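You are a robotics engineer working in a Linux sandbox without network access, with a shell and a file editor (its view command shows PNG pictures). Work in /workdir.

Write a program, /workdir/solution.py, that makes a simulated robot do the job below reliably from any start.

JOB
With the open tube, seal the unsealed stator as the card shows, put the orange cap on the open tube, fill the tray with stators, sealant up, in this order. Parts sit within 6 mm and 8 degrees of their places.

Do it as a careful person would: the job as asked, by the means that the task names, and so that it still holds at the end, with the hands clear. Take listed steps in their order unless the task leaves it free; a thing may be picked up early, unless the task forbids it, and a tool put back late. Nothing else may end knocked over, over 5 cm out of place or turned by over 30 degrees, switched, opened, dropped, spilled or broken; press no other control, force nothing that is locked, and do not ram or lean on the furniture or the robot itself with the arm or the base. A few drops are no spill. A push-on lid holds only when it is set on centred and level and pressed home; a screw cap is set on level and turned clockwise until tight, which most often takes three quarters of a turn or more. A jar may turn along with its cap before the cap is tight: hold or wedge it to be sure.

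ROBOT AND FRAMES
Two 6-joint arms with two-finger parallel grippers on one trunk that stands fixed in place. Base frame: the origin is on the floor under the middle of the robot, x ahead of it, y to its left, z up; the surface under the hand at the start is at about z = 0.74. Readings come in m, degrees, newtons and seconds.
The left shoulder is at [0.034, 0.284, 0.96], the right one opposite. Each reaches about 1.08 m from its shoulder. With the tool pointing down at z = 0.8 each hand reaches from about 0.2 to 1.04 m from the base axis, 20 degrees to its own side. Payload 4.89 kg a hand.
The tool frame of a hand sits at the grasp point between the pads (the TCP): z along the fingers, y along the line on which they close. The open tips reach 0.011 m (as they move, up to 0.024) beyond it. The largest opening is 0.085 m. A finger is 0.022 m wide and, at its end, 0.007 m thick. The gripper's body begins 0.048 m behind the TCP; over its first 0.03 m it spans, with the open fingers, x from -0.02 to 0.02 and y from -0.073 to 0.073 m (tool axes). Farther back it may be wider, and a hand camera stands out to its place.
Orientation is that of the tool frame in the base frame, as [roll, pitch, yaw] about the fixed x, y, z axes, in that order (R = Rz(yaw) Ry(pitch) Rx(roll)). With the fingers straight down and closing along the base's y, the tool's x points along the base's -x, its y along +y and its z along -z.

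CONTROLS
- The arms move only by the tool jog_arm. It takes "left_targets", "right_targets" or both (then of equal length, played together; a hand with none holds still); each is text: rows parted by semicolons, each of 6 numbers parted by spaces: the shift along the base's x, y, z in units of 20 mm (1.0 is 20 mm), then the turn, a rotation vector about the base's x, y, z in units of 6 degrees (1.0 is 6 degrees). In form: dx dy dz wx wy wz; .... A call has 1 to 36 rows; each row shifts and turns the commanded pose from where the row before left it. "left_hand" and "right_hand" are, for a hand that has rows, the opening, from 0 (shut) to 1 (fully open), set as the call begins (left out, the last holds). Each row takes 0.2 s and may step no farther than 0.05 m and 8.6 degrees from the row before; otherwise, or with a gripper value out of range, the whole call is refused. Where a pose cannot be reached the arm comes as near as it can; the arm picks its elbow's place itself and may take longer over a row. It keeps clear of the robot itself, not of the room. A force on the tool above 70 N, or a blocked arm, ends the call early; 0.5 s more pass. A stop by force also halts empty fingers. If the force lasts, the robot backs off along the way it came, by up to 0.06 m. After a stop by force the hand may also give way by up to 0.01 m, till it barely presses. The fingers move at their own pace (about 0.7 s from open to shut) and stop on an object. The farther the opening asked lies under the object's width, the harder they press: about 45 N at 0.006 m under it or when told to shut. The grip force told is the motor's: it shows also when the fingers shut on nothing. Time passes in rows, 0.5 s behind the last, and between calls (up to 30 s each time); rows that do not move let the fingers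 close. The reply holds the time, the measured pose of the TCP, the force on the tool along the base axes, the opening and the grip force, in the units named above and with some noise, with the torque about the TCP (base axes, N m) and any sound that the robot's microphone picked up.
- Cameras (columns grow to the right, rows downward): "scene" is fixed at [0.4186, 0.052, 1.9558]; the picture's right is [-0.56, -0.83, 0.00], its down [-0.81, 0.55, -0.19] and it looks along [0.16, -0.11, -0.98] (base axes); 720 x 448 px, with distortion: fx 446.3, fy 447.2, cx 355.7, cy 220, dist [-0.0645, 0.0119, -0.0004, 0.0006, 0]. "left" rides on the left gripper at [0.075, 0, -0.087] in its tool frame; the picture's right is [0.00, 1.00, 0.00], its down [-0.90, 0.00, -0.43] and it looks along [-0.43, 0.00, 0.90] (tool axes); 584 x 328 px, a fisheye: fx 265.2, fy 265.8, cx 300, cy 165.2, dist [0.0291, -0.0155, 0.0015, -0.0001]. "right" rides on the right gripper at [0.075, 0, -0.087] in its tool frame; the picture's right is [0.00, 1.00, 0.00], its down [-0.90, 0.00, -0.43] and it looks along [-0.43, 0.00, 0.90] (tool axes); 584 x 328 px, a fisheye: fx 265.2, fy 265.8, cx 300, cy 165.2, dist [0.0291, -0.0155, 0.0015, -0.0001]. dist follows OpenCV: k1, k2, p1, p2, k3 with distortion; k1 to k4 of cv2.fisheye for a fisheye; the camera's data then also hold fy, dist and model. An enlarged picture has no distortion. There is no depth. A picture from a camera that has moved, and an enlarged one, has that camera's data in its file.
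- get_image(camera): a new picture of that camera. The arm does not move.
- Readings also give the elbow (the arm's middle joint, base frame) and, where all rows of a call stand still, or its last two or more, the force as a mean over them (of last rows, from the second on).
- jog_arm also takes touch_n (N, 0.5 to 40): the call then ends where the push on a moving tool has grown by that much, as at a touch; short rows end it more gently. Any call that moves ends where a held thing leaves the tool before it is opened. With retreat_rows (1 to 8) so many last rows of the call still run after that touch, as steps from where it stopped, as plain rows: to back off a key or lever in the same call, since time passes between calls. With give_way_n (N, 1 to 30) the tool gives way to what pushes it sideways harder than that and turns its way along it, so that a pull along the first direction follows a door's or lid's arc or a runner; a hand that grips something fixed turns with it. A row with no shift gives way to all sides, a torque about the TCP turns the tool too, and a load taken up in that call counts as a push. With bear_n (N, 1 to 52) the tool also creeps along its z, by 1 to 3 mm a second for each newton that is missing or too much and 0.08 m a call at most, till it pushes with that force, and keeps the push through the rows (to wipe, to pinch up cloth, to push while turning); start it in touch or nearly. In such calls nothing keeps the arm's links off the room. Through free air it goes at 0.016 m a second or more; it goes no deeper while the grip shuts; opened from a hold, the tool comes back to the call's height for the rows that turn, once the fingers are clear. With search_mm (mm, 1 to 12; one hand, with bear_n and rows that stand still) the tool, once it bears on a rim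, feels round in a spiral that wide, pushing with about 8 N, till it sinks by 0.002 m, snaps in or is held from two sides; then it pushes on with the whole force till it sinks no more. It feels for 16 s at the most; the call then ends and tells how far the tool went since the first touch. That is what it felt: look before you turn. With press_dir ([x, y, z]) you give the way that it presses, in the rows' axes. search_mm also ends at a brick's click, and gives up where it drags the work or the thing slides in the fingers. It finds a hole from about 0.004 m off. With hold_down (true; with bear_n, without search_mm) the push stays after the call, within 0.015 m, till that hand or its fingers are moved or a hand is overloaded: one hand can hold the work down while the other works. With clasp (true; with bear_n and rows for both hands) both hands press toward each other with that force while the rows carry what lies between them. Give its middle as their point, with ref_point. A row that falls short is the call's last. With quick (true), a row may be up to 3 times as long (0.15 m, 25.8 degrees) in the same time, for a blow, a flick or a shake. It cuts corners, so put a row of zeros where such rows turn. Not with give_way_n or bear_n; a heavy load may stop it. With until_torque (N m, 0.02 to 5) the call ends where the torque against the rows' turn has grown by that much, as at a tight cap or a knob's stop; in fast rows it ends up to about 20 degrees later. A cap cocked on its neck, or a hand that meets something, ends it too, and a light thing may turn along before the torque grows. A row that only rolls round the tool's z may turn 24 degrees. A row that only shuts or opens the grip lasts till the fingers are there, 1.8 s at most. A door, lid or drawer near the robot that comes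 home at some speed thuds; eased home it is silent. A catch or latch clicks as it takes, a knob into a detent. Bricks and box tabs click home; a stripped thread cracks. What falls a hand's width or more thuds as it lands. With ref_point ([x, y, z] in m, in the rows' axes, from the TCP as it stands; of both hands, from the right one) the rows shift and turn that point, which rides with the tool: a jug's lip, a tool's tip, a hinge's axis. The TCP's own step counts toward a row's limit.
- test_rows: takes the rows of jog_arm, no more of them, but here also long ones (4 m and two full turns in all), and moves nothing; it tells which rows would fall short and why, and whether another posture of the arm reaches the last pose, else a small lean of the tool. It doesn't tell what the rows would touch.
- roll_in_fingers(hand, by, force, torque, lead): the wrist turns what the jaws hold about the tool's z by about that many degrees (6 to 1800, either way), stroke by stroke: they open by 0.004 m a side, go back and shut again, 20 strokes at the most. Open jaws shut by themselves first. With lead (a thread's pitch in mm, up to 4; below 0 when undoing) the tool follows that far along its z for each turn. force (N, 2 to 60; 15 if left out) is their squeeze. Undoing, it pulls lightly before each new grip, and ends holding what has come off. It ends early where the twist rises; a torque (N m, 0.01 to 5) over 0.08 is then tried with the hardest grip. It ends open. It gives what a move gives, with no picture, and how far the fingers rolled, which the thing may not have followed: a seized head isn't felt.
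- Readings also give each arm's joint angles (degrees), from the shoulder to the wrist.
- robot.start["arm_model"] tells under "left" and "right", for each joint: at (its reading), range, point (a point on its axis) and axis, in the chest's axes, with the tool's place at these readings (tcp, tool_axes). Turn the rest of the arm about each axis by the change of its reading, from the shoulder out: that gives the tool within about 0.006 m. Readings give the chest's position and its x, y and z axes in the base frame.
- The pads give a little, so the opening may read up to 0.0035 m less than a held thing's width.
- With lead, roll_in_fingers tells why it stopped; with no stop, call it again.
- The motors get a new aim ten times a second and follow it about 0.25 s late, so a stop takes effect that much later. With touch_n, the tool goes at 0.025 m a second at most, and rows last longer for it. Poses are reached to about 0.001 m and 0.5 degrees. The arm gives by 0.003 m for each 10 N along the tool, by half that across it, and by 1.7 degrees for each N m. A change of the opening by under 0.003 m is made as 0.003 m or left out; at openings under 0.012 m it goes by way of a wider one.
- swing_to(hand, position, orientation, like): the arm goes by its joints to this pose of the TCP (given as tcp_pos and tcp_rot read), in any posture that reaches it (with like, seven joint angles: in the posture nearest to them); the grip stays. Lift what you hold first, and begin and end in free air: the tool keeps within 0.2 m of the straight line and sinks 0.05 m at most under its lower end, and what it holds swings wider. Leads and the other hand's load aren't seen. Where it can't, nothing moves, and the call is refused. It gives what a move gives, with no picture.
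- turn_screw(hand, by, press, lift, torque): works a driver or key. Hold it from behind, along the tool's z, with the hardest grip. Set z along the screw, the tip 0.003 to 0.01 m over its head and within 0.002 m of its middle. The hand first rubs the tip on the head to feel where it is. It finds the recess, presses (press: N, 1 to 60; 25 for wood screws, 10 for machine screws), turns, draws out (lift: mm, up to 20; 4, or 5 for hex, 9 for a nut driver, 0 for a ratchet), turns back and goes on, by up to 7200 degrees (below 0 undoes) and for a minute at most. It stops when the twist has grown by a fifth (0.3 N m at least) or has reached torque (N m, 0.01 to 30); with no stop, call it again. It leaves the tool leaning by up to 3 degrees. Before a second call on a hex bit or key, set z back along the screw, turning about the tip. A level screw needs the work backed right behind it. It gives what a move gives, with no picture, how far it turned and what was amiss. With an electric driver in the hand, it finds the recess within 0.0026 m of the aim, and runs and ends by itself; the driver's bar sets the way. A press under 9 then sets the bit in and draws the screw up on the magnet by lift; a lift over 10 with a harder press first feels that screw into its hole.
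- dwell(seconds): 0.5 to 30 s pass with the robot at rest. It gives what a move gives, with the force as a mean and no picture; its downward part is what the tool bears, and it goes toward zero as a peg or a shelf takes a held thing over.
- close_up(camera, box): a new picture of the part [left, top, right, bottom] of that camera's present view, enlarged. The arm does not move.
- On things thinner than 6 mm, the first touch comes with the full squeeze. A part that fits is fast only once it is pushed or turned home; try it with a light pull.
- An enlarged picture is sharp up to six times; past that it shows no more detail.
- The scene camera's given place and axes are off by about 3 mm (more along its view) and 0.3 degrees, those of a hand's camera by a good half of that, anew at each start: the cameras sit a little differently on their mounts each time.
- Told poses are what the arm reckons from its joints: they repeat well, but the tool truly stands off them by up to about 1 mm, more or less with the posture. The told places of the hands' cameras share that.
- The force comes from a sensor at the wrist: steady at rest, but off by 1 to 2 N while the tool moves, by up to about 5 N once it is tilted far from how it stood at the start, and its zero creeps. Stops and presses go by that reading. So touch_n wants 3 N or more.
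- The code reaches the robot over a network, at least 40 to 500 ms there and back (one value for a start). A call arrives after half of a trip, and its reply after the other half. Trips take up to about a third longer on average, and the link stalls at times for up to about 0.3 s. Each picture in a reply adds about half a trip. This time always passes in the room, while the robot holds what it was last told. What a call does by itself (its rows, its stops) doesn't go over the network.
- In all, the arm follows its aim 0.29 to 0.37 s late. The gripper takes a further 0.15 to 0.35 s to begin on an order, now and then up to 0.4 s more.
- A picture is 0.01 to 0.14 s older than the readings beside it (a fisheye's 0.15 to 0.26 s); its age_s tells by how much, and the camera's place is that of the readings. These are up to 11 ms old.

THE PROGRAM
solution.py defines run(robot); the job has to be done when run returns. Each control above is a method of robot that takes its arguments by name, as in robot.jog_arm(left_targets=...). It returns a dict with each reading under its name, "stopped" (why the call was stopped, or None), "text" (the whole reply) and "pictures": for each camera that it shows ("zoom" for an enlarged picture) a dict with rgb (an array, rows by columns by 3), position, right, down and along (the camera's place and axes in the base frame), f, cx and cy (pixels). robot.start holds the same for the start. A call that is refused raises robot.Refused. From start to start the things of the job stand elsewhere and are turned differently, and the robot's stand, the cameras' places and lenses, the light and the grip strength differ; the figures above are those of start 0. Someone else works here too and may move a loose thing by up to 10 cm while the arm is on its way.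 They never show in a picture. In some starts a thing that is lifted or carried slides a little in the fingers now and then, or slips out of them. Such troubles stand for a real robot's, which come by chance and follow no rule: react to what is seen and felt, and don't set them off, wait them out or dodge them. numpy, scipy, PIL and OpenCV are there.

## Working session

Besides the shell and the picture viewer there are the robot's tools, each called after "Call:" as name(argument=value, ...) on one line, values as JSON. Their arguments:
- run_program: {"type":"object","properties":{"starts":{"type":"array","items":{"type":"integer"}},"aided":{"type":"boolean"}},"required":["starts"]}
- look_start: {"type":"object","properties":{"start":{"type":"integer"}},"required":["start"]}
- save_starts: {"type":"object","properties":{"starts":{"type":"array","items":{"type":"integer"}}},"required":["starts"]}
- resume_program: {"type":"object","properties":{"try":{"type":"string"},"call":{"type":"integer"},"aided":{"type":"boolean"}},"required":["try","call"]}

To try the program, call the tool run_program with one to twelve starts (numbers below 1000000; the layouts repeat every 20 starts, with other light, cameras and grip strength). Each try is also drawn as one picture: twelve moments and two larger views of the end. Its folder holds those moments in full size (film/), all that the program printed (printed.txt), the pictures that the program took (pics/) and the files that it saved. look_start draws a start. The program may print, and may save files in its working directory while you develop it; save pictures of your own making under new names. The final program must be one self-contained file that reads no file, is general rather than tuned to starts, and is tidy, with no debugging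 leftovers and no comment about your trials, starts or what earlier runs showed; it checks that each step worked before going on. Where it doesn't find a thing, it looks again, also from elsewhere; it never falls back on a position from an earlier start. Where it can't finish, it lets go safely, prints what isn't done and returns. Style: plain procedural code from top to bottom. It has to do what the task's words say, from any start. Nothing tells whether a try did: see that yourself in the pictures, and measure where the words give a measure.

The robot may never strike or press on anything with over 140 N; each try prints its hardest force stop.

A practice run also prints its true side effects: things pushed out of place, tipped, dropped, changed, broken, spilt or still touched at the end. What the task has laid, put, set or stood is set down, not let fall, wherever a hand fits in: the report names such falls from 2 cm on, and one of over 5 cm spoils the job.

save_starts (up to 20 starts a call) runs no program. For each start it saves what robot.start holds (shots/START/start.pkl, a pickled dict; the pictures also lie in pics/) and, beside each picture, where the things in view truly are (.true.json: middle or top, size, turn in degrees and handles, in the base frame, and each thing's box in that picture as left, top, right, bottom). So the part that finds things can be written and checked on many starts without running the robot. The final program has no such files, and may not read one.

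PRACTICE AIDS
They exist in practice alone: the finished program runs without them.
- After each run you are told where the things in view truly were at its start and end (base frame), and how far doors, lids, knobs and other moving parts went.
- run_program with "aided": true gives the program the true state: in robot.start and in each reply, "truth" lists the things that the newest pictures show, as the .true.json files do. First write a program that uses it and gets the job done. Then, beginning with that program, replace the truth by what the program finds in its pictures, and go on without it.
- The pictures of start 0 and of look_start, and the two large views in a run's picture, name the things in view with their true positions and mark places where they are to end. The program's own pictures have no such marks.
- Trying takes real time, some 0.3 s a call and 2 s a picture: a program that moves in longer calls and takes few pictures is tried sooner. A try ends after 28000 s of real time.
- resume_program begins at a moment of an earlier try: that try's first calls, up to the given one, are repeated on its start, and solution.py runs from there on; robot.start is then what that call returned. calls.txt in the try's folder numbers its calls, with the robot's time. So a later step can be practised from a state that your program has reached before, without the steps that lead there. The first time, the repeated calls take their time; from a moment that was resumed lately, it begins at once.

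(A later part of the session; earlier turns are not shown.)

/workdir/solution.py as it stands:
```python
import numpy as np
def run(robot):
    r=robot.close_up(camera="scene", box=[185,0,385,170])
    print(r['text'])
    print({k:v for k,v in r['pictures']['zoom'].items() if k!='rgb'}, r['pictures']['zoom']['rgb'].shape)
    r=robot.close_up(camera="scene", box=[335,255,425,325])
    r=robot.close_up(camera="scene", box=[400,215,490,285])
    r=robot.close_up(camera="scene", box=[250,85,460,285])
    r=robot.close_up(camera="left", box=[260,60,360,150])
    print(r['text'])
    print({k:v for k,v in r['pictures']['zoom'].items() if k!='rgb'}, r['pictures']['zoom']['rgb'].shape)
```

View /workdir/runs/002_start0/pics/001_zoom.png

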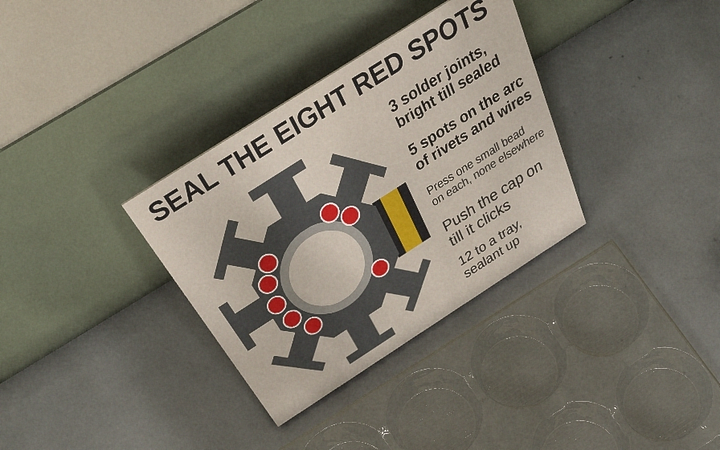

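View /workdir/runs/002_start0/pics/002_zoom.png

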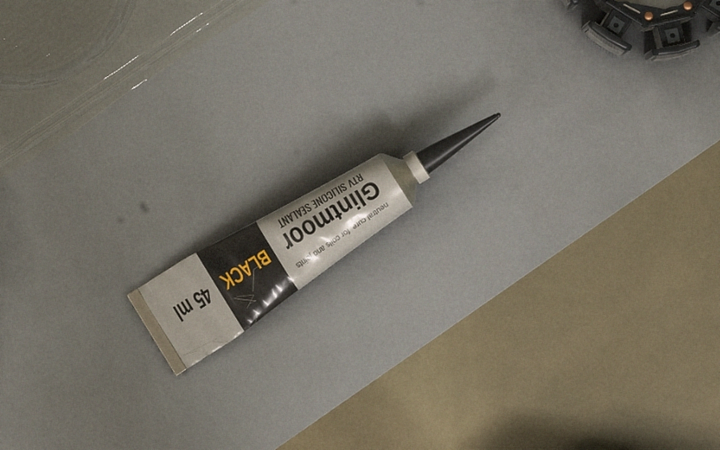

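View /workdir/runs/002_start0/pics/003_zoom.png

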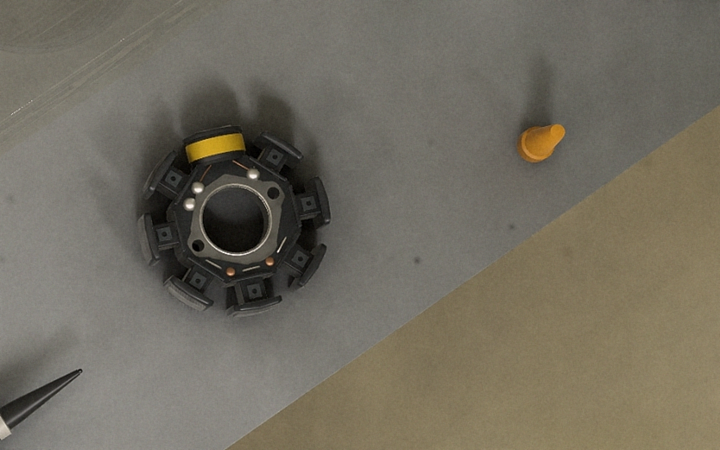

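View /workdir/runs/002_start0/pics/004_zoom.png

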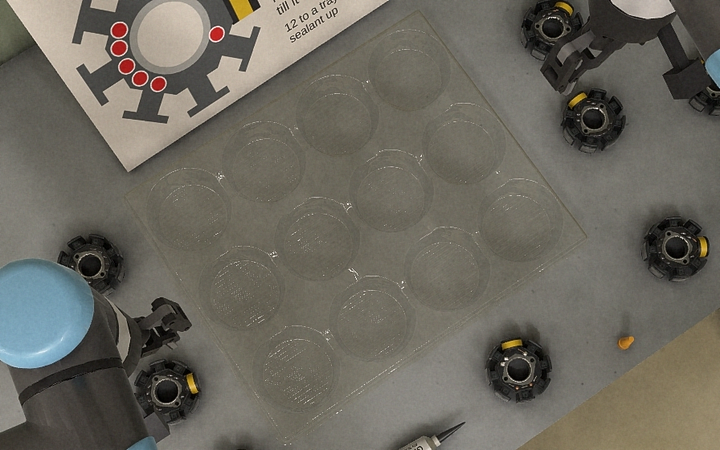

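View /workdir/runs/002_start0/pics/005_zoom.png

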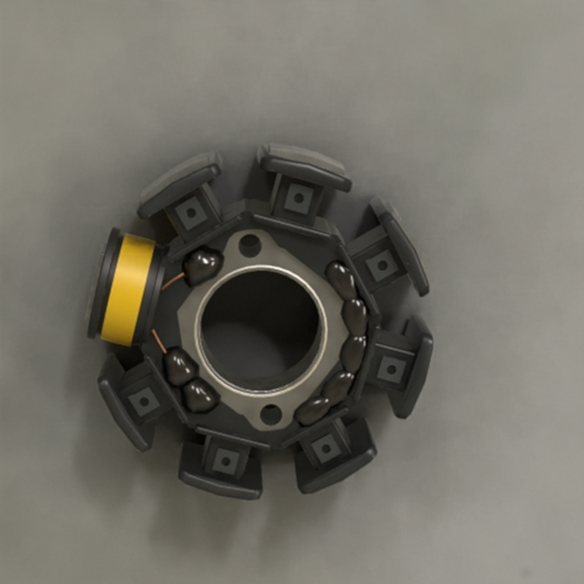

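View /workdir/runs/002_start0/film.png

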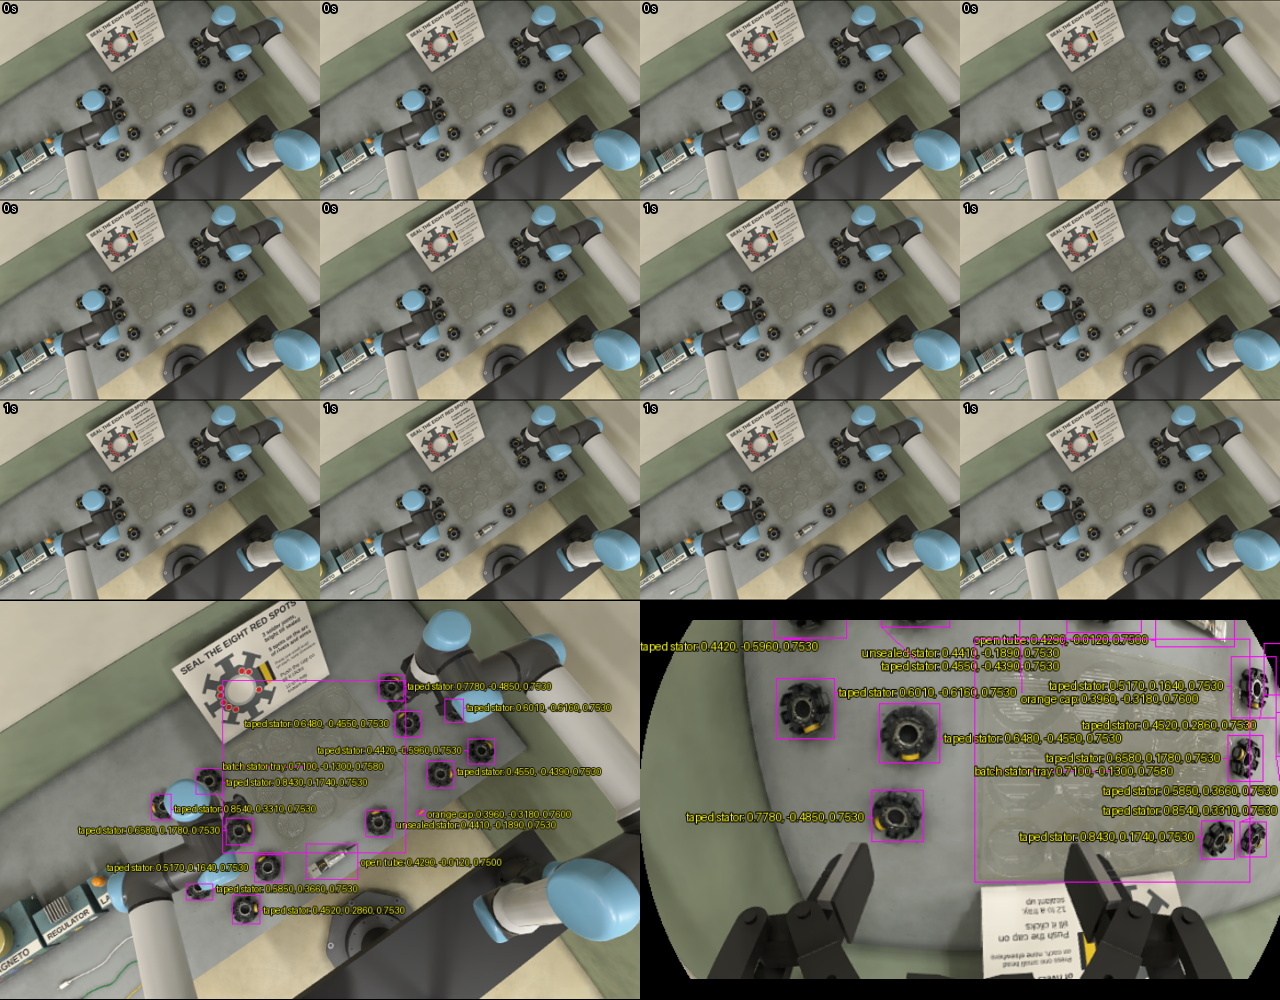

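```bash
mkdir -p /workdir/dev; cd /workdir/dev; cat > lib0.py <<'EOF'
import numpy as np, cv2, pickle, json
from scipy.spatial.transform import Rotation as Rot
np.set_printoptions(precision=4, suppress=True, linewidth=160)
S={}
def note(r):
    if 'left_tcp_pos' in r: S['r']=r
    return r
def pose(h):
    r=S['r']
    return np.array(r[h+'_tcp_pos'],float), Rot.from_euler('xyz',r[h+'_tcp_rot'],degrees=True).as_matrix()
def down(yaw=0,tilt=0):
    # tool down, yaw about base z, tilt about the tool y (positive: fingers lean to the camera's far side)
    return Rot.from_euler('z',yaw,degrees=True).as_matrix()@np.diag([-1.,1,-1])@Rot.from_euler('y',-tilt,degrees=True).as_matrix()
def rows(dp,dw,n):
    return ';'.join([' '.join('%.5f'%v for v in list(dp/n/0.02)+list(np.degrees(dw)/n/6))]*n)
def move(h,p=None,R=None,step=0.04,astep=8,grip=None,still=0,**kw):
    p0,R0=pose(h)
    dp=np.zeros(3) if p is None else np.array(p)-p0
    dw=np.zeros(3) if R is None else Rot.from_matrix(R@R0.T).as_rotvec()
    n=max(1,int(np.ceil(max(np.linalg.norm(dp)/step,np.degrees(np.linalg.norm(dw))/astep))))
    k=int(np.ceil(n/(36-still)))
    for i in range(k):
        a={h+'_targets':rows(dp/k,dw/k,int(np.ceil(n/k)))+';0 0 0 0 0 0'*still}
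        if grip is not None: a[h+'_hand']=grip/0.085
        r=note(S['robot'].jog_arm(**a,**kw))
        if r['stopped']: print('STOP',r['stopped']); break
    return r
def rep(h,tag=''):
    r=S['r']
    print(tag,'t',r['clock'],r[h+'_tcp_pos'],r[h+'_tcp_rot'],'F',r[h+'_wrist_force'],'M',r[h+'_moment'],'w',r[h+'_width'],'g',r[h+'_gripper_force'],'q',r[h+'_joint angles'], {k:v for k,v in r.items() if 'sound' in k})
def proj(c,P):
    P=np.atleast_2d(P)-c['position']
    X=P@c['right'];Y=P@c['down'];Z=P@c['along']
    m=c.get('model')
    if m=='fisheye':
        r=np.hypot(X,Y);t=np.arctan2(r,Z);k=c['dist']
        td=t*(1+k[0]*t**2+k[1]*t**4+k[2]*t**6+k[3]*t**8)
        x=X/np.maximum(r,1e-9)*td;y=Y/np.maximum(r,1e-9)*td
    else:
        x=X/Z;y=Y/Z
        if m=='radial':
            k=c['dist'];r2=x*x+y*y;g=1+k[0]*r2+k[1]*r2**2+k[4]*r2**3
            x,y=x*g+2*k[2]*x*y+k[3]*(r2+2*x*x), y*g+k[2]*(r2+2*y*y)+2*k[3]*x*y
    return np.c_[c['f']*x+c['cx'],c.get('fy',c['f'])*y+c['cy']]
def camnow(h):
    c=dict(S['robot'].start['pictures'][h])
    if h=='scene': return c
    st=S['robot'].start
    p0=np.array(st[h+'_tcp_pos']);R0=Rot.from_euler('xyz',st[h+'_tcp_rot'],degrees=True).as_matrix()
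    p,R=pose(h);D=R@R0.T
    c['position']=p+D@(c['position']-p0)
    for k in('right','down','along'):c[k]=D@c[k]
    return c
def zoom(h,P,rad):
    c=camnow(h);u=proj(c,P)[0];s=c['f']*rad/np.linalg.norm(np.array(P)-c['position'])
    H,W=c['rgb'].shape[:2]
    b=[int(max(0,u[0]-s)),int(max(0,u[1]-s)),int(min(W,u[0]+s)),int(min(H,u[1]+s))]
    r=S['robot'].close_up(camera=h,box=b)
    return r
def lookat(h,P,d,yaw=0,tilt=0):
    R=down(yaw,tilt)
    al=R@np.array([-.43,0,.903])
    return move(h,np.array(P)-al*d-R@np.array([.075,0,-.087]),R)
def truth(name,r=None):
    r=r or S['robot'].start
    t=r['truth']
    if isinstance(t,dict): t=t['things']
    return [x for x in t if x['name']==name]
EOF
cat > e1.py <<'EOF'
def run(robot):
    S['robot']=robot;note(robot.start)
    print(type(robot.start['truth']), str(robot.start['truth'])[:300])
    st=np.array(truth('unsealed stator')[0]['centre']);tb=np.array(truth('open tube')[0]['centre']);cp=np.array(truth('orange cap')[0]['centre'])
    r=lookat('right',st+[0,0,.01],0.2,0,-25.5)
    print(r['text']);print(r.keys(), r['pictures'].keys())
    zoom('right',st+[0,0,.01],0.045)
    r=lookat('right',st+[0,0,.01],0.2,0,15);rep('right')
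    zoom('right',st+[0,0,.01],0.045)
    r=lookat('right',cp,0.2,0,25);rep('right')
    zoom('right',cp,0.035)
    r=lookat('left',tb,0.22,0,-25.5);rep('left')
    zoom('left',tb,0.1)
    r=lookat('left',tb,0.26,0,25);rep('left')
    zoom('left',tb,0.1)
    r=lookat('right',[0.655,-0.185,0.75],0.25,0,0);rep('right')
    r=robot.get_image(camera='right');print(r['text'],r.keys())
    zoom('right',[0.655,-0.185,0.75],0.08)
EOF
cat lib0.py e1.py > ../solution.py
```

```text
(no output)
```

Call:
run_program(starts=[0], aided=true)

```text
start 0: the program ran to its end; ended at 15 s after 13 calls; force stops 0; side effects: none; picture: runs/003_start0/film.png
truly, at the start (base frame, m): open tube middle [0.429, -0.012, 0.75], turned -92.0 degrees; unsealed stator middle [0.441, -0.189, 0.753], turned -22.0 degrees; taped stator middle [0.517, 0.164, 0.753], turned 3.0 degrees; taped stator middle [0.658, 0.178, 0.753], turned -105.0 degrees; taped stator middle [0.843, 0.174, 0.753], turned 89.0 degrees; taped stator middle [0.452, 0.286, 0.753], turned -117.0 degrees; taped stator middle [0.585, 0.366, 0.753], turned -1.0 degrees; taped stator middle [0.854, 0.331, 0.753], turned 65.0 degrees; taped stator middle [0.455, -0.439, 0.753], turned -119.0 degrees; taped stator middle [0.648, -0.455, 0.753], turned 0.0 degrees; taped stator middle [0.778, -0.485, 0.753], turned -63.0 degrees; taped stator middle [0.442, -0.596, 0.753], turned -85.0 degrees; taped stator middle [0.601, -0.616, 0.753], turned 15.0 degrees; orange cap middle [0.396, -0.318, 0.76], turned -96.0 degrees; batch stator tray middle [0.71, -0.13, 0.758], turned 0.0 degrees
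truly, at the end (base frame, m): open tube middle [0.429, -0.012, 0.75], turned -92.0 degrees; unsealed stator middle [0.441, -0.189, 0.753], turned -22.0 degrees; taped stator middle [0.517, 0.164, 0.753], turned 3.0 degrees; taped stator middle [0.658, 0.178, 0.753], turned -105.0 degrees; taped stator middle [0.843, 0.174, 0.753], turned 89.0 degrees; taped stator middle [0.452, 0.286, 0.753], turned -117.0 degrees; taped stator middle [0.585, 0.366, 0.753], turned -1.0 degrees; taped stator middle [0.854, 0.331, 0.753], turned 65.0 degrees; taped stator middle [0.455, -0.439, 0.753], turned -119.0 degrees; taped stator middle [0.648, -0.455, 0.753], turned 0.0 degrees; taped stator middle [0.778, -0.485, 0.753], turned -63.0 degrees; taped stator middle [0.442, -0.596, 0.753], turned -85.0 degrees; taped stator middle [0.601, -0.616, 0.753], turned 15.0 degrees; batch stator tray middle [0.71, -0.13, 0.758], turned 0.0 degrees; orange cap middle [0.396, -0.318, 0.76], turned -96.0 degrees; sealing card middle [1.026, -0.135, 0.873], turned -89.0 degrees
<class 'list'> [{'name': 'open tube', 'centre': [0.429, -0.012, 0.75], 'size': [0.025, 0.038, 0.171], 'yaw': -92.0, 'tilt': 84, 'foot_top_z': [0.728, 0.771]}, {'name': 'unsealed stator', 'centre': [0.441, -0.189, 0.753], 'size': [0.08, 0.08, 0.026], 'yaw': -22.0, 'tilt': 0, 'foot_top_z': [0.74, 0.766]}, {'name': '
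clock: 2.6
left_tcp_pos: [0.6527, 0.17, 1.0068]
left_tcp_rot: [-180.0, 0.0, -180.0]
left_wrist_force: [-0.3, 0.1, 0.2]
left_moment: [-0.01, -0.03, 0.0]
left_width: 0.0853
left_gripper_force: 0.1
left_joint angles: [10.9, 21.0, 0.0, 85.0, 106.0, 90.0, 10.8]
left_elbow: [0.2081, 0.3841, 1.357]
right_tcp_pos: [0.4716, -0.1896, 0.8524]
right_tcp_rot: [180.0, -25.3, -179.9]
right_wrist_force: [0.1, 1.0, 1.2]
right_moment: [-0.11, -0.07, 0.08]
right_width: 0.0853
right_gripper_force: 0.0
right_joint angles: [10.4, 20.7, 0.0, 107.8, 103.6, 85.6, 9.3]
right_elbow: [0.2069, -0.3863, 1.3581]
right joints allow a turn about the tool's z of: [160.0, -180.0]
chest position: [-0.0001, 0.0001, 0.9601]
chest axes: [[1.0, 0.0, -0.0001], [0.0, 1.0, 0.0], [0.0001, 0.0, 1.0]]
dict_keys(['stopped', 'text', 'clock', 'left_tcp_pos', 'left_tcp_rot', 'left_wrist_force', 'left_moment', 'left_width', 'left_gripper_force', 'left_joint angles', 'left_elbow', 'right_tcp_pos', 'right_tcp_rot', 'right_wrist_force', 'right_moment', 'right_width', 'right_gripper_force', 'right_joint angles', 'right_elbow', "right joints allow a turn about the tool's z of", 'chest position', 'chest axes', 'truth', 'pictures']) dict_keys([])
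 t 4.9 [0.406, -0.1891, 0.8509] [179.7, 15.1, 180.0] F [0.3, 0.3, -0.1] M [-0.03, 0.03, -0.02] w 0.0853 g 0.1 q [17.5, 3.1, 0.0, 142.9, 160.4, 94.2, 16.8] {}
 t 6.6 [0.3653, -0.2758, 0.8436] [179.8, 21.6, -180.0] F [0.1, 0.0, -0.3] M [0.0, -0.01, -0.01] w 0.0853 g 0.0 q [2.5, -6.2, 0.0, 159.7, 175.1, 90.7, 2.3] {}
 t 9.3 [0.4585, -0.0117, 0.8592] [180.0, -25.2, 179.8] F [-2.0, 1.8, -1.1] M [-0.19, -0.21, 0.15] w 0.0853 g 0.1 q [29.1, 31.5, 0.0, 90.2, 99.3, 78.2, 26.5] {}
 t 11.8 [0.3336, -0.0115, 0.8679] [-179.7, 24.6, -179.8] F [2.4, -1.9, 1.1] M [0.26, 0.43, 0.07] w 0.0853 g 0.1 q [51.4, 14.9, 0.0, 127.5, 158.5, 108.9, 48.8] {}
 t 14.3 [0.6227, -0.1847, 0.8888] [-179.6, -0.2, 179.9] F [-0.3, 0.4, -0.4] M [-0.05, -0.07, 0.0] w 0.0853 g 0.0 q [10.1, 23.7, 0.0, 100.1, 123.5, 90.3, 10.2] {}
taken dict_keys(['stopped', 'text', 'taken', 'truth', 'pictures'])
```

```bash
cd /workdir; cat > dev/mont.py <<'EOF'
import sys,cv2,numpy as np,glob
def mont(files,out,cols=3,w=500,h=None,label=True):
    h=h or w
    ims=[]
    for f in files:
        im=cv2.imread(f) if isinstance(f,str) else f
        s=min(w/im.shape[1],h/im.shape[0]);im=cv2.resize(im,None,fx=s,fy=s,interpolation=cv2.INTER_AREA if s<1 else cv2.INTER_CUBIC)
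        c=np.zeros((h,w,3),np.uint8);c[:im.shape[0],:im.shape[1]]=im[:h,:w]
        if label and isinstance(f,str):cv2.putText(c,f.split('/')[-1][:-4],(3,14),0,0.45,(0,255,255),1)
        ims.append(c)
    while len(ims)%cols:ims.append(np.zeros((h,w,3),np.uint8))
    cv2.imwrite(out,np.vstack([np.hstack(ims[i:i+cols]) for i in range(0,len(ims),cols)]))
if __name__=='__main__':
    cols=int(sys.argv[1]);wh=[int(v) for v in sys.argv[2].split('x')]
    mont(sys.argv[3:],'/tmp/m.png',cols,*wh)
EOF
ls runs/003_start0/pics/*.png; python3 dev/mont.py 3 584 runs/003_start0/pics/*zoom.png
```

```text
runs/003_start0/pics/000_left.png
runs/003_start0/pics/000_right.png
runs/003_start0/pics/000_scene.png
runs/003_start0/pics/002_zoom.png
runs/003_start0/pics/004_zoom.png
runs/003_start0/pics/007_zoom.png
runs/003_start0/pics/009_zoom.png
runs/003_start0/pics/012_zoom.png
runs/003_start0/pics/014_right.png
runs/003_start0/pics/015_zoom.png
```

View /tmp/m.png

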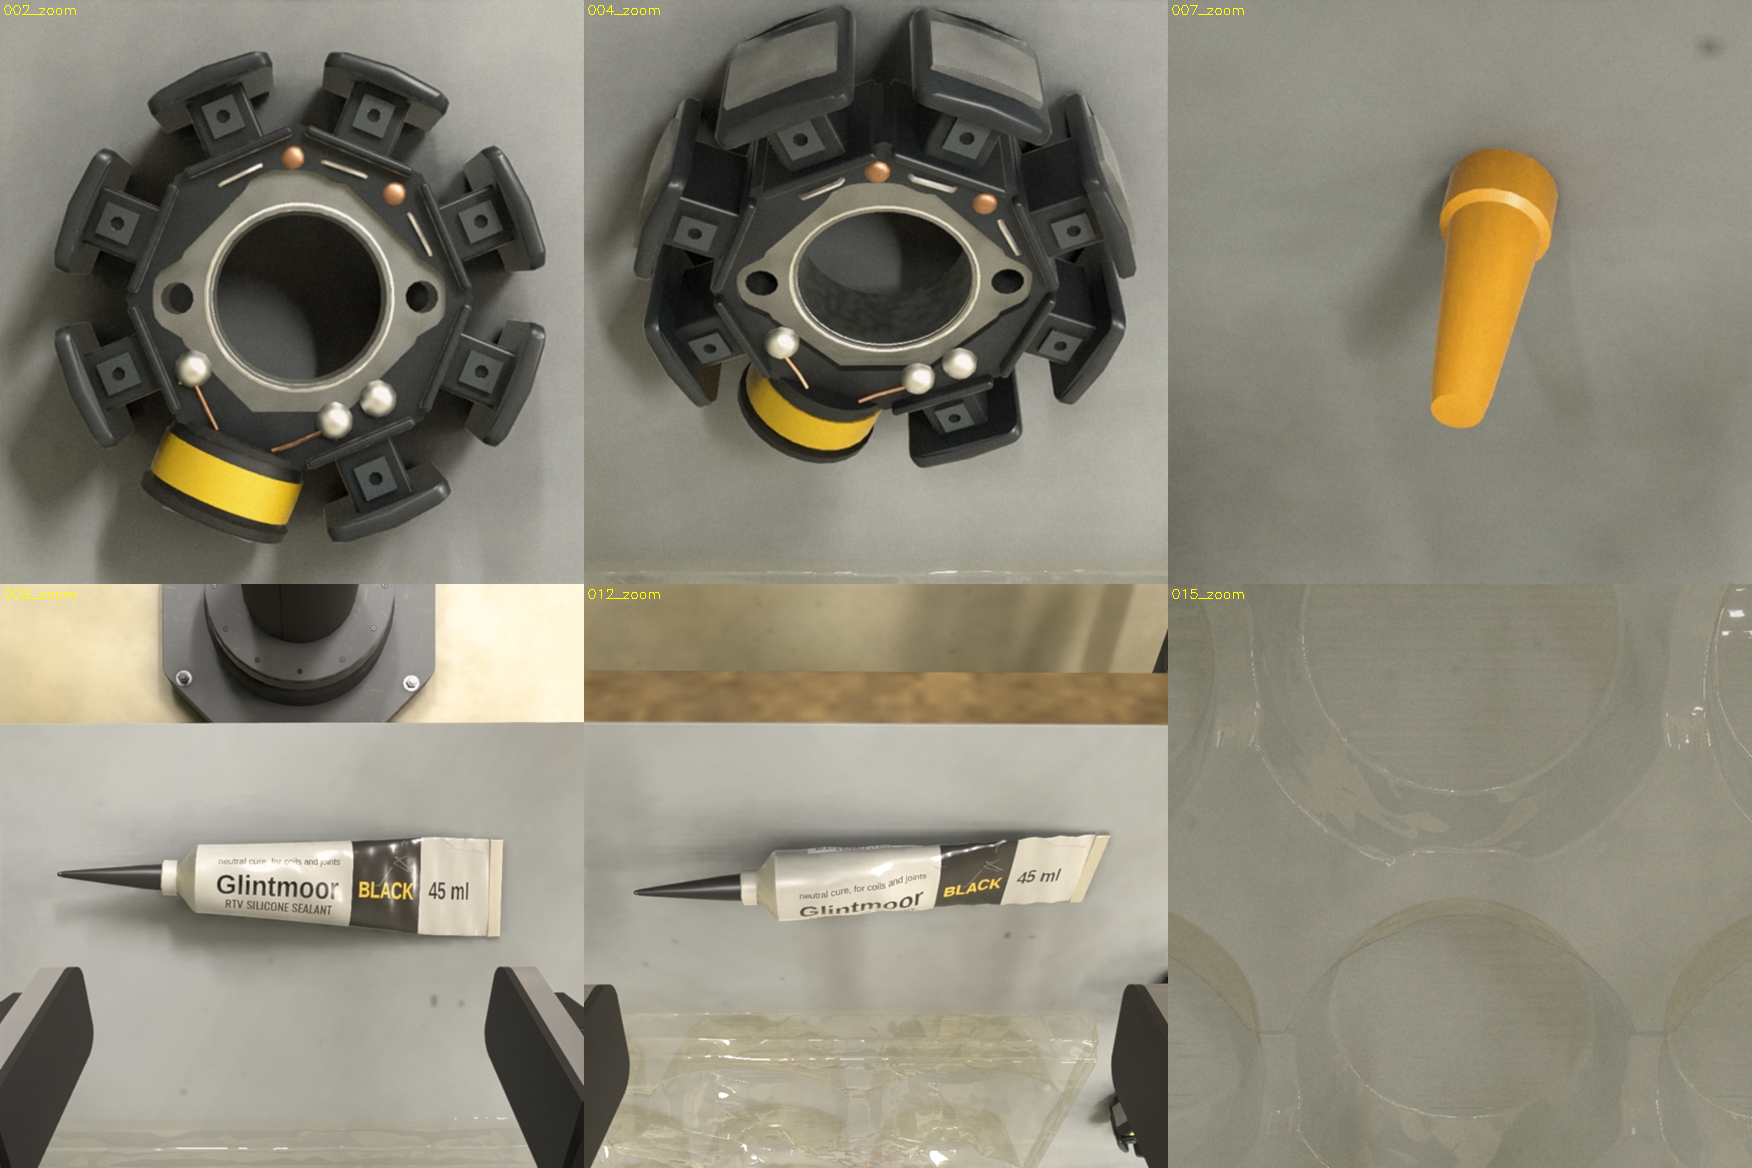

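```bash
cd /workdir/dev; cat > an.py <<'EOF'
import sys;sys.path.insert(0,'/workdir/dev')
from lib0 import *
import glob
from mont import mont
def load(f):
    f=f.replace('.png','')
    c=json.load(open(f+'.json'))
    for k in('position','right','down','along'):c[k]=np.array(c[k])
    c['rgb']=cv2.imread(f+'.png')[:,:,::-1].copy()
    return c
def ray(c,u):
    d=c['right']*(u[0]-c['cx'])/c['f']+c['down']*(u[1]-c['cy'])/c.get('fy',c['f'])+c['along']
    return d/np.linalg.norm(d)
def tri(obs):
    A=np.zeros((3,3));b=np.zeros(3)
    for c,u in obs:
        d=ray(c,u);M=np.eye(3)-np.outer(d,d);A+=M;b+=M@c['position']
    return np.linalg.solve(A,b)
def onz(c,u,z):
    d=ray(c,u);return c['position']+d*(z-c['position'][2])/d[2]
def rect(c,x0,x1,y0,y1,z,res):
    # picture up = +x, right = -y
    xs=np.arange(x1,x0,-res);ys=np.arange(y1,y0,-res)
    Y,X=np.meshgrid(ys,xs)
    u=proj(c,np.c_[X.ravel(),Y.ravel(),np.full(X.size,z)]).astype('f4')
    return cv2.remap(c['rgb'],u[:,0].reshape(X.shape),u[:,1].reshape(X.shape),cv2.INTER_LINEAR)
def save(f,rgb): cv2.imwrite(f,np.ascontiguousarray(rgb[:,:,::-1]))
EOF
cat > /tmp/a.py <<'EOF'
import sys;sys.path.insert(0,'/workdir/dev')
from an import *
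a=load('/workdir/runs/003_start0/pics/002_zoom');b=load('/workdir/runs/003_start0/pics/004_zoom')
pts={'ball1':((193,369),(782,343)),'ball2':((334,420),(918,378)),'ball3':((377,398),(959,362)),'riv1':((293,157),(877,171)),'riv2':((394,193),(985,203)),
'w1':((240,174),(822,186)),'w2':((344,168),(933,181)),'w3':((420,233),(1008,237)),'hole1':((177,297),(762,283)),'hole2':((421,297),(1007,281)),'bore':((299,296),(885,277)),
'pole':((223,116),(800,139)),'pole2':((481,371),(1060,345)),'pole3':((118,373),(710,348)),'pole4':((374,115),(967,138))}
P={k:tri([(a,u),(b,(v[0]-584,v[1]))]) for k,(u,v) in pts.items()}
c=(P['hole1']+P['hole2'])/2
for k,p in P.items():
    d=p-c;print(k,p,'r %.2f ang %.1f z %.1f'%(np.hypot(*d[:2])*1e3,np.degrees(np.arctan2(d[1],d[0]))+22.3,(p[2]-.74)*1e3))
print(onz(a,(211,296),.762)-onz(a,(387,296),.762))
a=load('/workdir/runs/003_start0/pics/009_zoom');b=load('/workdir/runs/003_start0/pics/012_zoom')
for k,(u,v) in {'tip':((57,874),(634,893)),'nb':((162,877),(741,888)),'t1':((503,840),(1110,835)),'t2':((500,936),(1081,902)),'G':((232,885),(808,912)),'B':((363,890),(948,892)),'4':((433,890),(1021,877))}.items():
    print(k,tri([(a,(u[0],u[1]-584)),(b,(v[0]-584,v[1]-584))]))
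for u in [(162,864),(162,890),(177,860),(177,895),(197,844),(197,912),(352,840),(352,926),(419,838),(419,934)]:print(u,onz(a,(u[0],u[1]-584),.753))
s=load('/workdir/runs/002_start0/pics/004_zoom')
im=np.hstack([rect(s,.5,.92,-.38,.12,z,0.0006) for z in(.742,.775)])
im=np.clip((im.astype(float)-70)*3,0,255).astype('u1');save('/tmp/m.png',im)
EOF
python3 /tmp/a.py
```

```text
ball1 [ 0.452  -0.2053  0.7625] r 20.53 ang -33.4 z 22.5
ball2 [ 0.4601 -0.1827  0.7626] r 20.46 ang 38.4 z 22.6
ball3 [ 0.4566 -0.1758  0.7624] r 20.43 ang 60.1 z 22.4
riv1 [ 0.418  -0.1895  0.7618] r 22.50 ang -154.8 z 21.8
riv2 [ 0.4237 -0.1732  0.762 ] r 22.57 ang 160.1 z 22.0
w1 [ 0.4207 -0.1979  0.7617] r 21.89 ang -132.0 z 21.7
w2 [ 0.4197 -0.1812  0.7619] r 21.92 ang 183.3 z 21.9
w3 [ 0.4301 -0.1692  0.7622] r 21.79 ang 140.5 z 22.2
hole1 [ 0.4405 -0.2081  0.7608] r 19.70 ang -67.5 z 20.8
hole2 [ 0.4404 -0.1686  0.7605] r 19.70 ang 112.5 z 20.5
bore [ 0.4403 -0.1883  0.7596] r 0.16 ang 192.4 z 19.6
pole [ 0.4116 -0.2006  0.7629] r 31.37 ang -134.6 z 22.9
pole2 [ 0.4522 -0.1593  0.763 ] r 31.35 ang 90.3 z 23.0
pole3 [ 0.4526 -0.2172  0.763 ] r 31.36 ang -44.8 z 23.0
pole4 [ 0.4114 -0.1765  0.763 ] r 31.39 ang 180.2 z 23.0
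[ 0.0001 -0.0282  0.    ]
tip [ 0.4268 -0.1008  0.7601]
nb [ 0.428  -0.0622  0.7566]
t1 [0.4132 0.0733 0.7429]
t2 [0.4522 0.0716 0.7436]
G [ 0.4309 -0.0358  0.7652]
B [0.4332 0.0149 0.7539]
4 [0.4334 0.0437 0.7462]
(162, 864) [ 0.4229 -0.0631  0.753 ]
(162, 890) [ 0.433  -0.0632  0.753 ]
(177, 860) [ 0.4214 -0.0573  0.753 ]
(177, 895) [ 0.435  -0.0574  0.753 ]
(197, 844) [ 0.4152 -0.0495  0.753 ]
(197, 912) [ 0.4416 -0.0496  0.753 ]
(352, 840) [0.4137 0.0108 0.753 ]
(352, 926) [0.4472 0.0107 0.753 ]
(419, 838) [0.413  0.0369 0.753 ]
(419, 934) [0.4504 0.0368 0.753 ]
```

View /tmp/m.png

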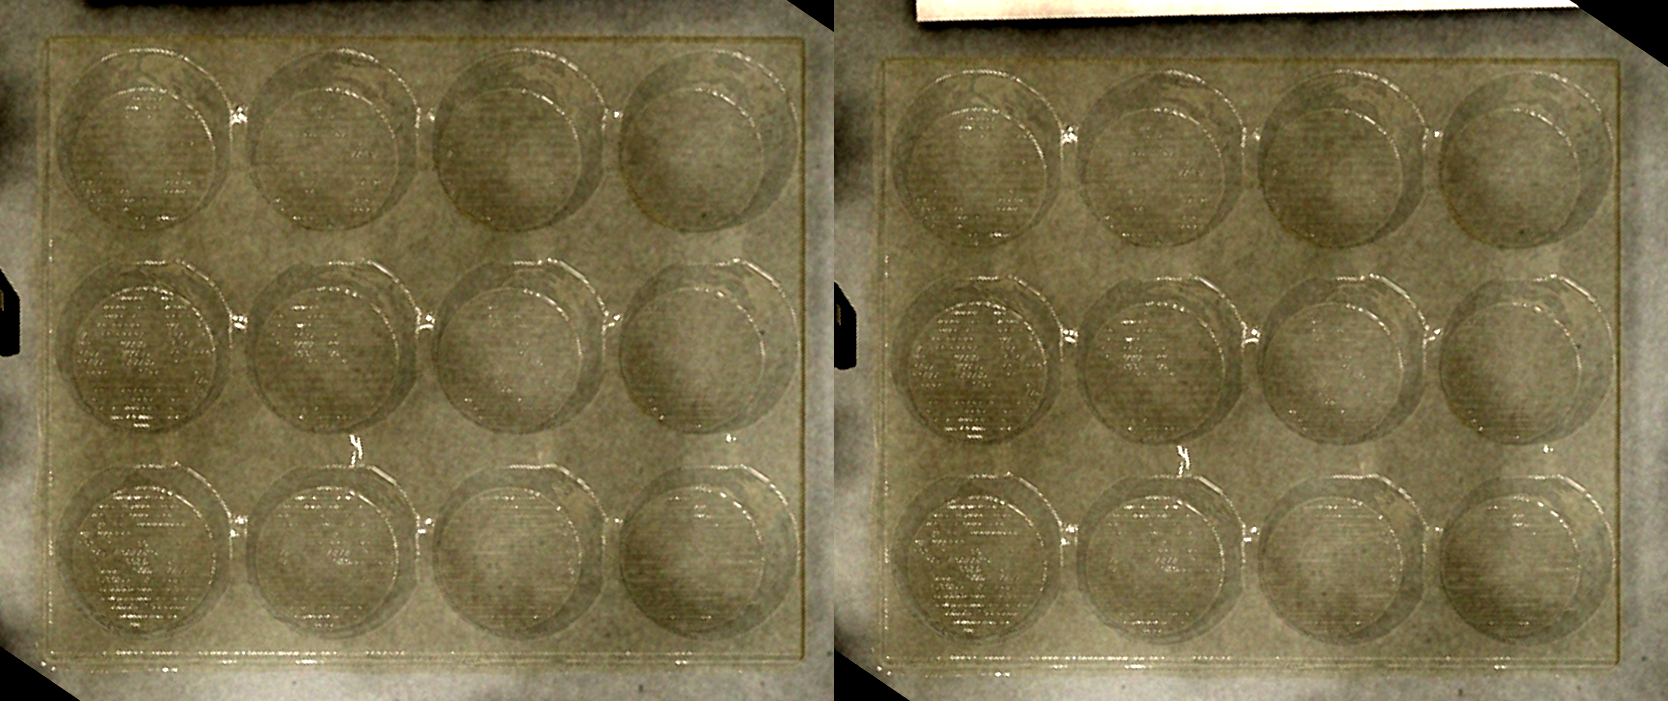

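```bash
cd /workdir/dev; cat > e2.py <<'EOF'
def grip(h,w,n=4):
    return note(S['robot'].jog_arm(**{h+'_targets':';'.join(['0 0 0 0 0 0']*n),h+'_hand':w/0.085}))
def run(robot):
    S['robot']=robot;note(robot.start)
    st=np.array([0.4410,-0.1885,0.762])
    tip=np.array([0.4272,-0.1005,0.7595]);tail=np.array([0.4330,0.0724,0.7425])
    ax=(tip-tail)/np.linalg.norm(tip-tail)
    yaw=np.degrees(np.arctan2(ax[1],ax[0]))+180
    R=down(yaw,-40)
    g=tip-ax*0.080
    tcp=g-R[:,2]*0.0165
    print(tcp, tcp[2]+0.023*R[2,2]-0.011*abs(R[2,0]))
    move('left',tcp+[0,0,.1],R,grip=0.05);rep('left')
    move('left',tcp+[0,0,.01],R,step=.02);rep('left')
    move('left',tcp,R,step=.005,touch_n=5);rep('left')
    zoom('left',g+ax*.03,0.08)
    for w in [.038,.034,.031,.028]:
        r=grip('left',w);rep('left',w)
        if r['left_gripper_force']>3:break
    zoom('left',g+ax*.03,0.08)
    move('left',tcp+[0,0,.12],R,step=.02);rep('left')
    r=zoom('left',g+ax*.03+[0,0,.12],0.08)
    print(truth('open tube',r))
EOF
cat lib0.py e2.py > ../solution.py
```

```text
(no output)
```

Call:
run_program(starts=[0], aided=true)

```text
start 0: the program ran to its end; ended at 17 s after 11 calls; force stops 0; side effects: batch tube is still touched; picture: runs/004_start0/film.png
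truly, at the start (base frame, m): open tube middle [0.429, -0.012, 0.75], turned -92.0 degrees; unsealed stator middle [0.441, -0.189, 0.753], turned -22.0 degrees; taped stator middle [0.517, 0.164, 0.753], turned 3.0 degrees; taped stator middle [0.658, 0.178, 0.753], turned -105.0 degrees; taped stator middle [0.843, 0.174, 0.753], turned 89.0 degrees; taped stator middle [0.452, 0.286, 0.753], turned -117.0 degrees; taped stator middle [0.585, 0.366, 0.753], turned -1.0 degrees; taped stator middle [0.854, 0.331, 0.753], turned 65.0 degrees; taped stator middle [0.455, -0.439, 0.753], turned -119.0 degrees; taped stator middle [0.648, -0.455, 0.753], turned 0.0 degrees; taped stator middle [0.778, -0.485, 0.753], turned -63.0 degrees; taped stator middle [0.442, -0.596, 0.753], turned -85.0 degrees; taped stator middle [0.601, -0.616, 0.753], turned 15.0 degrees; orange cap middle [0.396, -0.318, 0.76], turned -96.0 degrees; batch stator tray middle [0.71, -0.13, 0.758], turned 0.0 degrees
truly, at the end (base frame, m): open tube middle [0.43, -0.012, 0.869], turned -88.0 degrees; unsealed stator middle [0.441, -0.189, 0.753], turned -22.0 degrees; taped stator middle [0.517, 0.164, 0.753], turned 3.0 degrees; taped stator middle [0.658, 0.178, 0.753], turned -105.0 degrees; taped stator middle [0.843, 0.174, 0.753], turned 89.0 degrees; taped stator middle [0.452, 0.286, 0.753], turned -117.0 degrees; taped stator middle [0.585, 0.366, 0.753], turned -1.0 degrees; taped stator middle [0.854, 0.331, 0.753], turned 65.0 degrees; taped stator middle [0.455, -0.439, 0.753], turned -119.0 degrees; taped stator middle [0.648, -0.455, 0.753], turned 0.0 degrees; taped stator middle [0.778, -0.485, 0.753], turned -63.0 degrees; taped stator middle [0.442, -0.596, 0.753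], turned -85.0 degrees; taped stator middle [0.601, -0.616, 0.753], turned 15.0 degrees; batch stator tray middle [0.71, -0.13, 0.758], turned 0.0 degrees; orange cap middle [0.396, -0.318, 0.76], turned -96.0 degrees
[ 0.4302 -0.0103  0.7643] 0.7396263350243671
 t 3.2 [0.43, -0.0102, 0.8643] [180.0, -39.9, -92.1] F [2.9, -3.3, -1.1] M [0.25, 0.3, -0.22] w 0.0504 g 0.1 q [19.5, 19.8, 0.0, 128.7, 162.5, 52.3, 112.2] {}
 t 5.0 [0.4306, -0.0105, 0.7738] [179.8, -40.0, -91.6] F [2.4, -2.9, -0.7] M [0.24, 0.22, -0.15] w 0.0504 g 0.1 q [19.5, 34.3, 0.0, 129.5, 178.0, 52.2, 112.7] {}
 t 6.3 [0.4297, -0.0097, 0.7646] [-179.8, -40.2, -92.2] F [2.7, -3.4, -0.6] M [0.31, 0.25, -0.18] w 0.0504 g 0.1 q [19.3, 35.9, 0.0, 129.6, 179.7, 52.0, 112.1] {}
0.038 t 8.6 [0.4298, -0.0097, 0.7645] [-179.9, -40.2, -92.1] F [2.8, -3.0, -0.1] M [0.26, 0.26, -0.19] w 0.0384 g 0.0 q [19.4, 35.9, 0.0, 129.6, 179.6, 52.0, 112.2] {}
0.034 t 10.6 [0.4298, -0.0095, 0.7649] [180.0, -40.2, -92.0] F [2.9, -2.8, 0.6] M [0.28, 0.31, -0.21] w 0.0344 g 0.1 q [19.3, 35.8, 0.0, 129.6, 179.5, 52.0, 112.2] {}
0.031 t 12.2 [0.4297, -0.0095, 0.7651] [180.0, -40.2, -92.0] F [3.0, -2.6, 0.2] M [0.25, 0.33, -0.25] w 0.0312 g 0.0 q [19.3, 35.8, 0.0, 129.6, 179.4, 52.0, 112.2] {}
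0.028 t 14.1 [0.43, -0.0098, 0.7651] [180.0, -40.2, -92.0] F [2.3, -3.4, -0.8] M [0.27, 0.25, -0.19] w 0.0293 g 11.6 q [19.3, 35.8, 0.0, 129.5, 179.3, 52.0, 112.2] {}
 t 16.3 [0.43, -0.0099, 0.8841] [-179.6, -39.8, -92.2] F [2.7, -2.4, -1.9] M [0.11, 0.26, -0.21] w 0.0293 g 11.1 q [19.5, 16.9, 0.0, 128.2, 159.6, 52.5, 112.4] {}
[{'name': 'open tube', 'centre': [0.43, -0.012, 0.869], 'size': [0.025, 0.038, 0.171], 'yaw': -88.0, 'tilt': 85, 'foot_top_z': [0.848, 0.889]}]
```

```bash
cd /workdir; cat runs/004_start0/calls.txt | tail -3; python3 dev/mont.py 3 584 runs/004_start0/pics/*zoom.png
```

```text
9 14.2 s close_up
10 16.3 s jog_arm
11 16.5 s close_up
```

View /tmp/m.png

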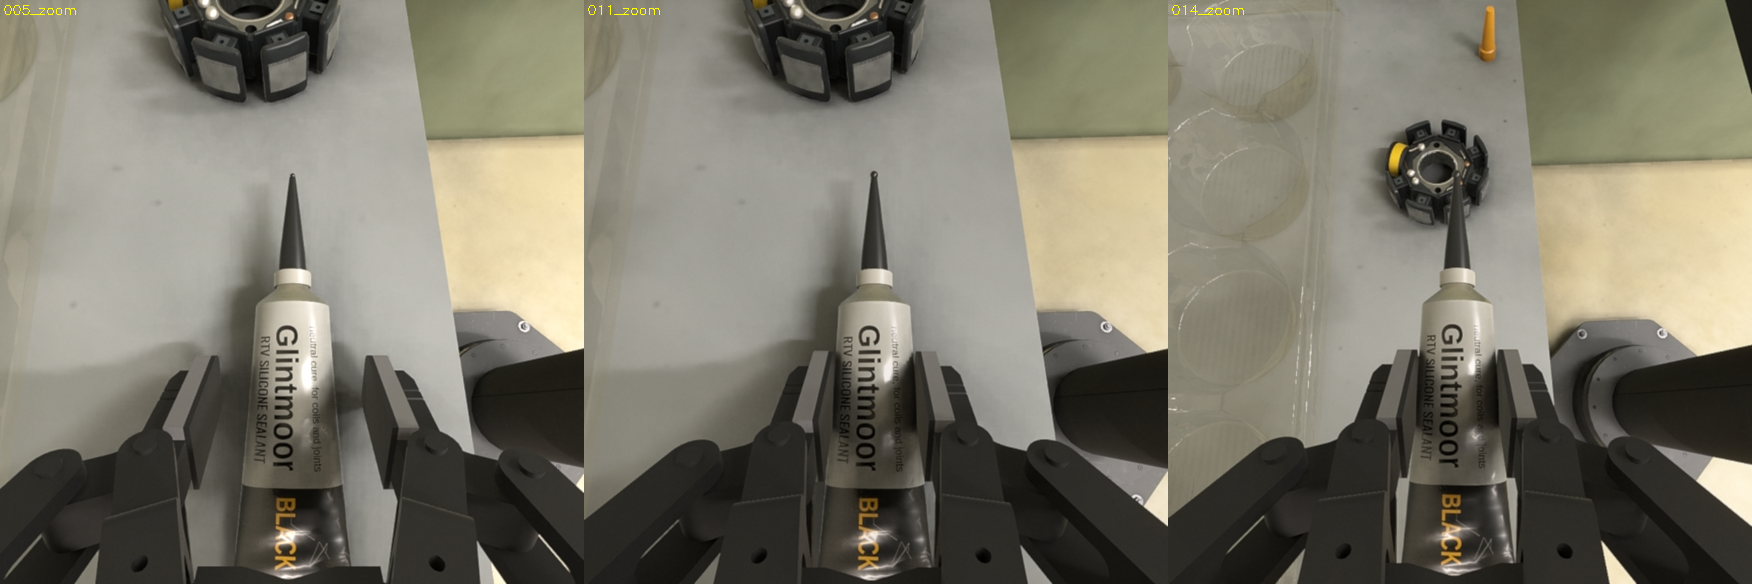

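```bash
cd /workdir/dev; cat >> lib0.py <<'EOF'
def grip(h,w,n=4):
    return note(S['robot'].jog_arm(**{h+'_targets':';'.join(['0 0 0 0 0 0']*n),h+'_hand':w/0.085}))
CAM={}
def camnow(h):
    if h=='scene':
        if h not in CAM: CAM[h]=S['robot'].get_image(camera=h)['pictures'][h]
        return CAM[h]
    p,R=pose(h)
    if h not in CAM:
        c=S['robot'].start['pictures'].get(h) or S['robot'].get_image(camera=h)['pictures'][h]
        CAM[h]=(c,p,R)
    c,p0,R0=CAM[h];c=dict(c);D=R@R0.T
    c['position']=p+D@(c['position']-p0)
    for k in('right','down','along'):c[k]=D@c[k]
    return c
def begin(robot):
    S['robot']=robot;note(robot.start)
    if 'r' not in S: note(robot.dwell(seconds=.5))
def dwell(s): return note(S['robot'].dwell(seconds=s))
EOF
cat > e3.py <<'EOF'
def run(robot):
    begin(robot)
    p,R=pose('left')
    tipT=R.T@(np.array([0.4272,-0.1005,0.7595+.119])-p);print(tipT)
    R=down(90,25)
    T=np.array([0.44,-0.08,0.78])
    move('left',T+[0,0,.05]-R@tipT,R);rep('left')
    move('left',T-R@tipT,R);rep('left')
    lookat('right',T,0.2,45,10);rep('right')
    def lk(tag):
        rep('left',tag);zoom('left',T,0.015)
    lk('a');zoom('right',T,0.025)
    dwell(5);lk('b')
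    grip('left',0.025);lk('25')
    dwell(1);lk('25b')
    dwell(3);lk('25c');zoom('right',T,0.025)
    grip('left',0.028);lk('28')
    dwell(3);lk('28b')
    grip('left',0.022);lk('22')
    dwell(2);lk('22b');zoom('right',T,0.025)
EOF
cat lib0.py e3.py > ../solution.py
```

```text
(no output)
```

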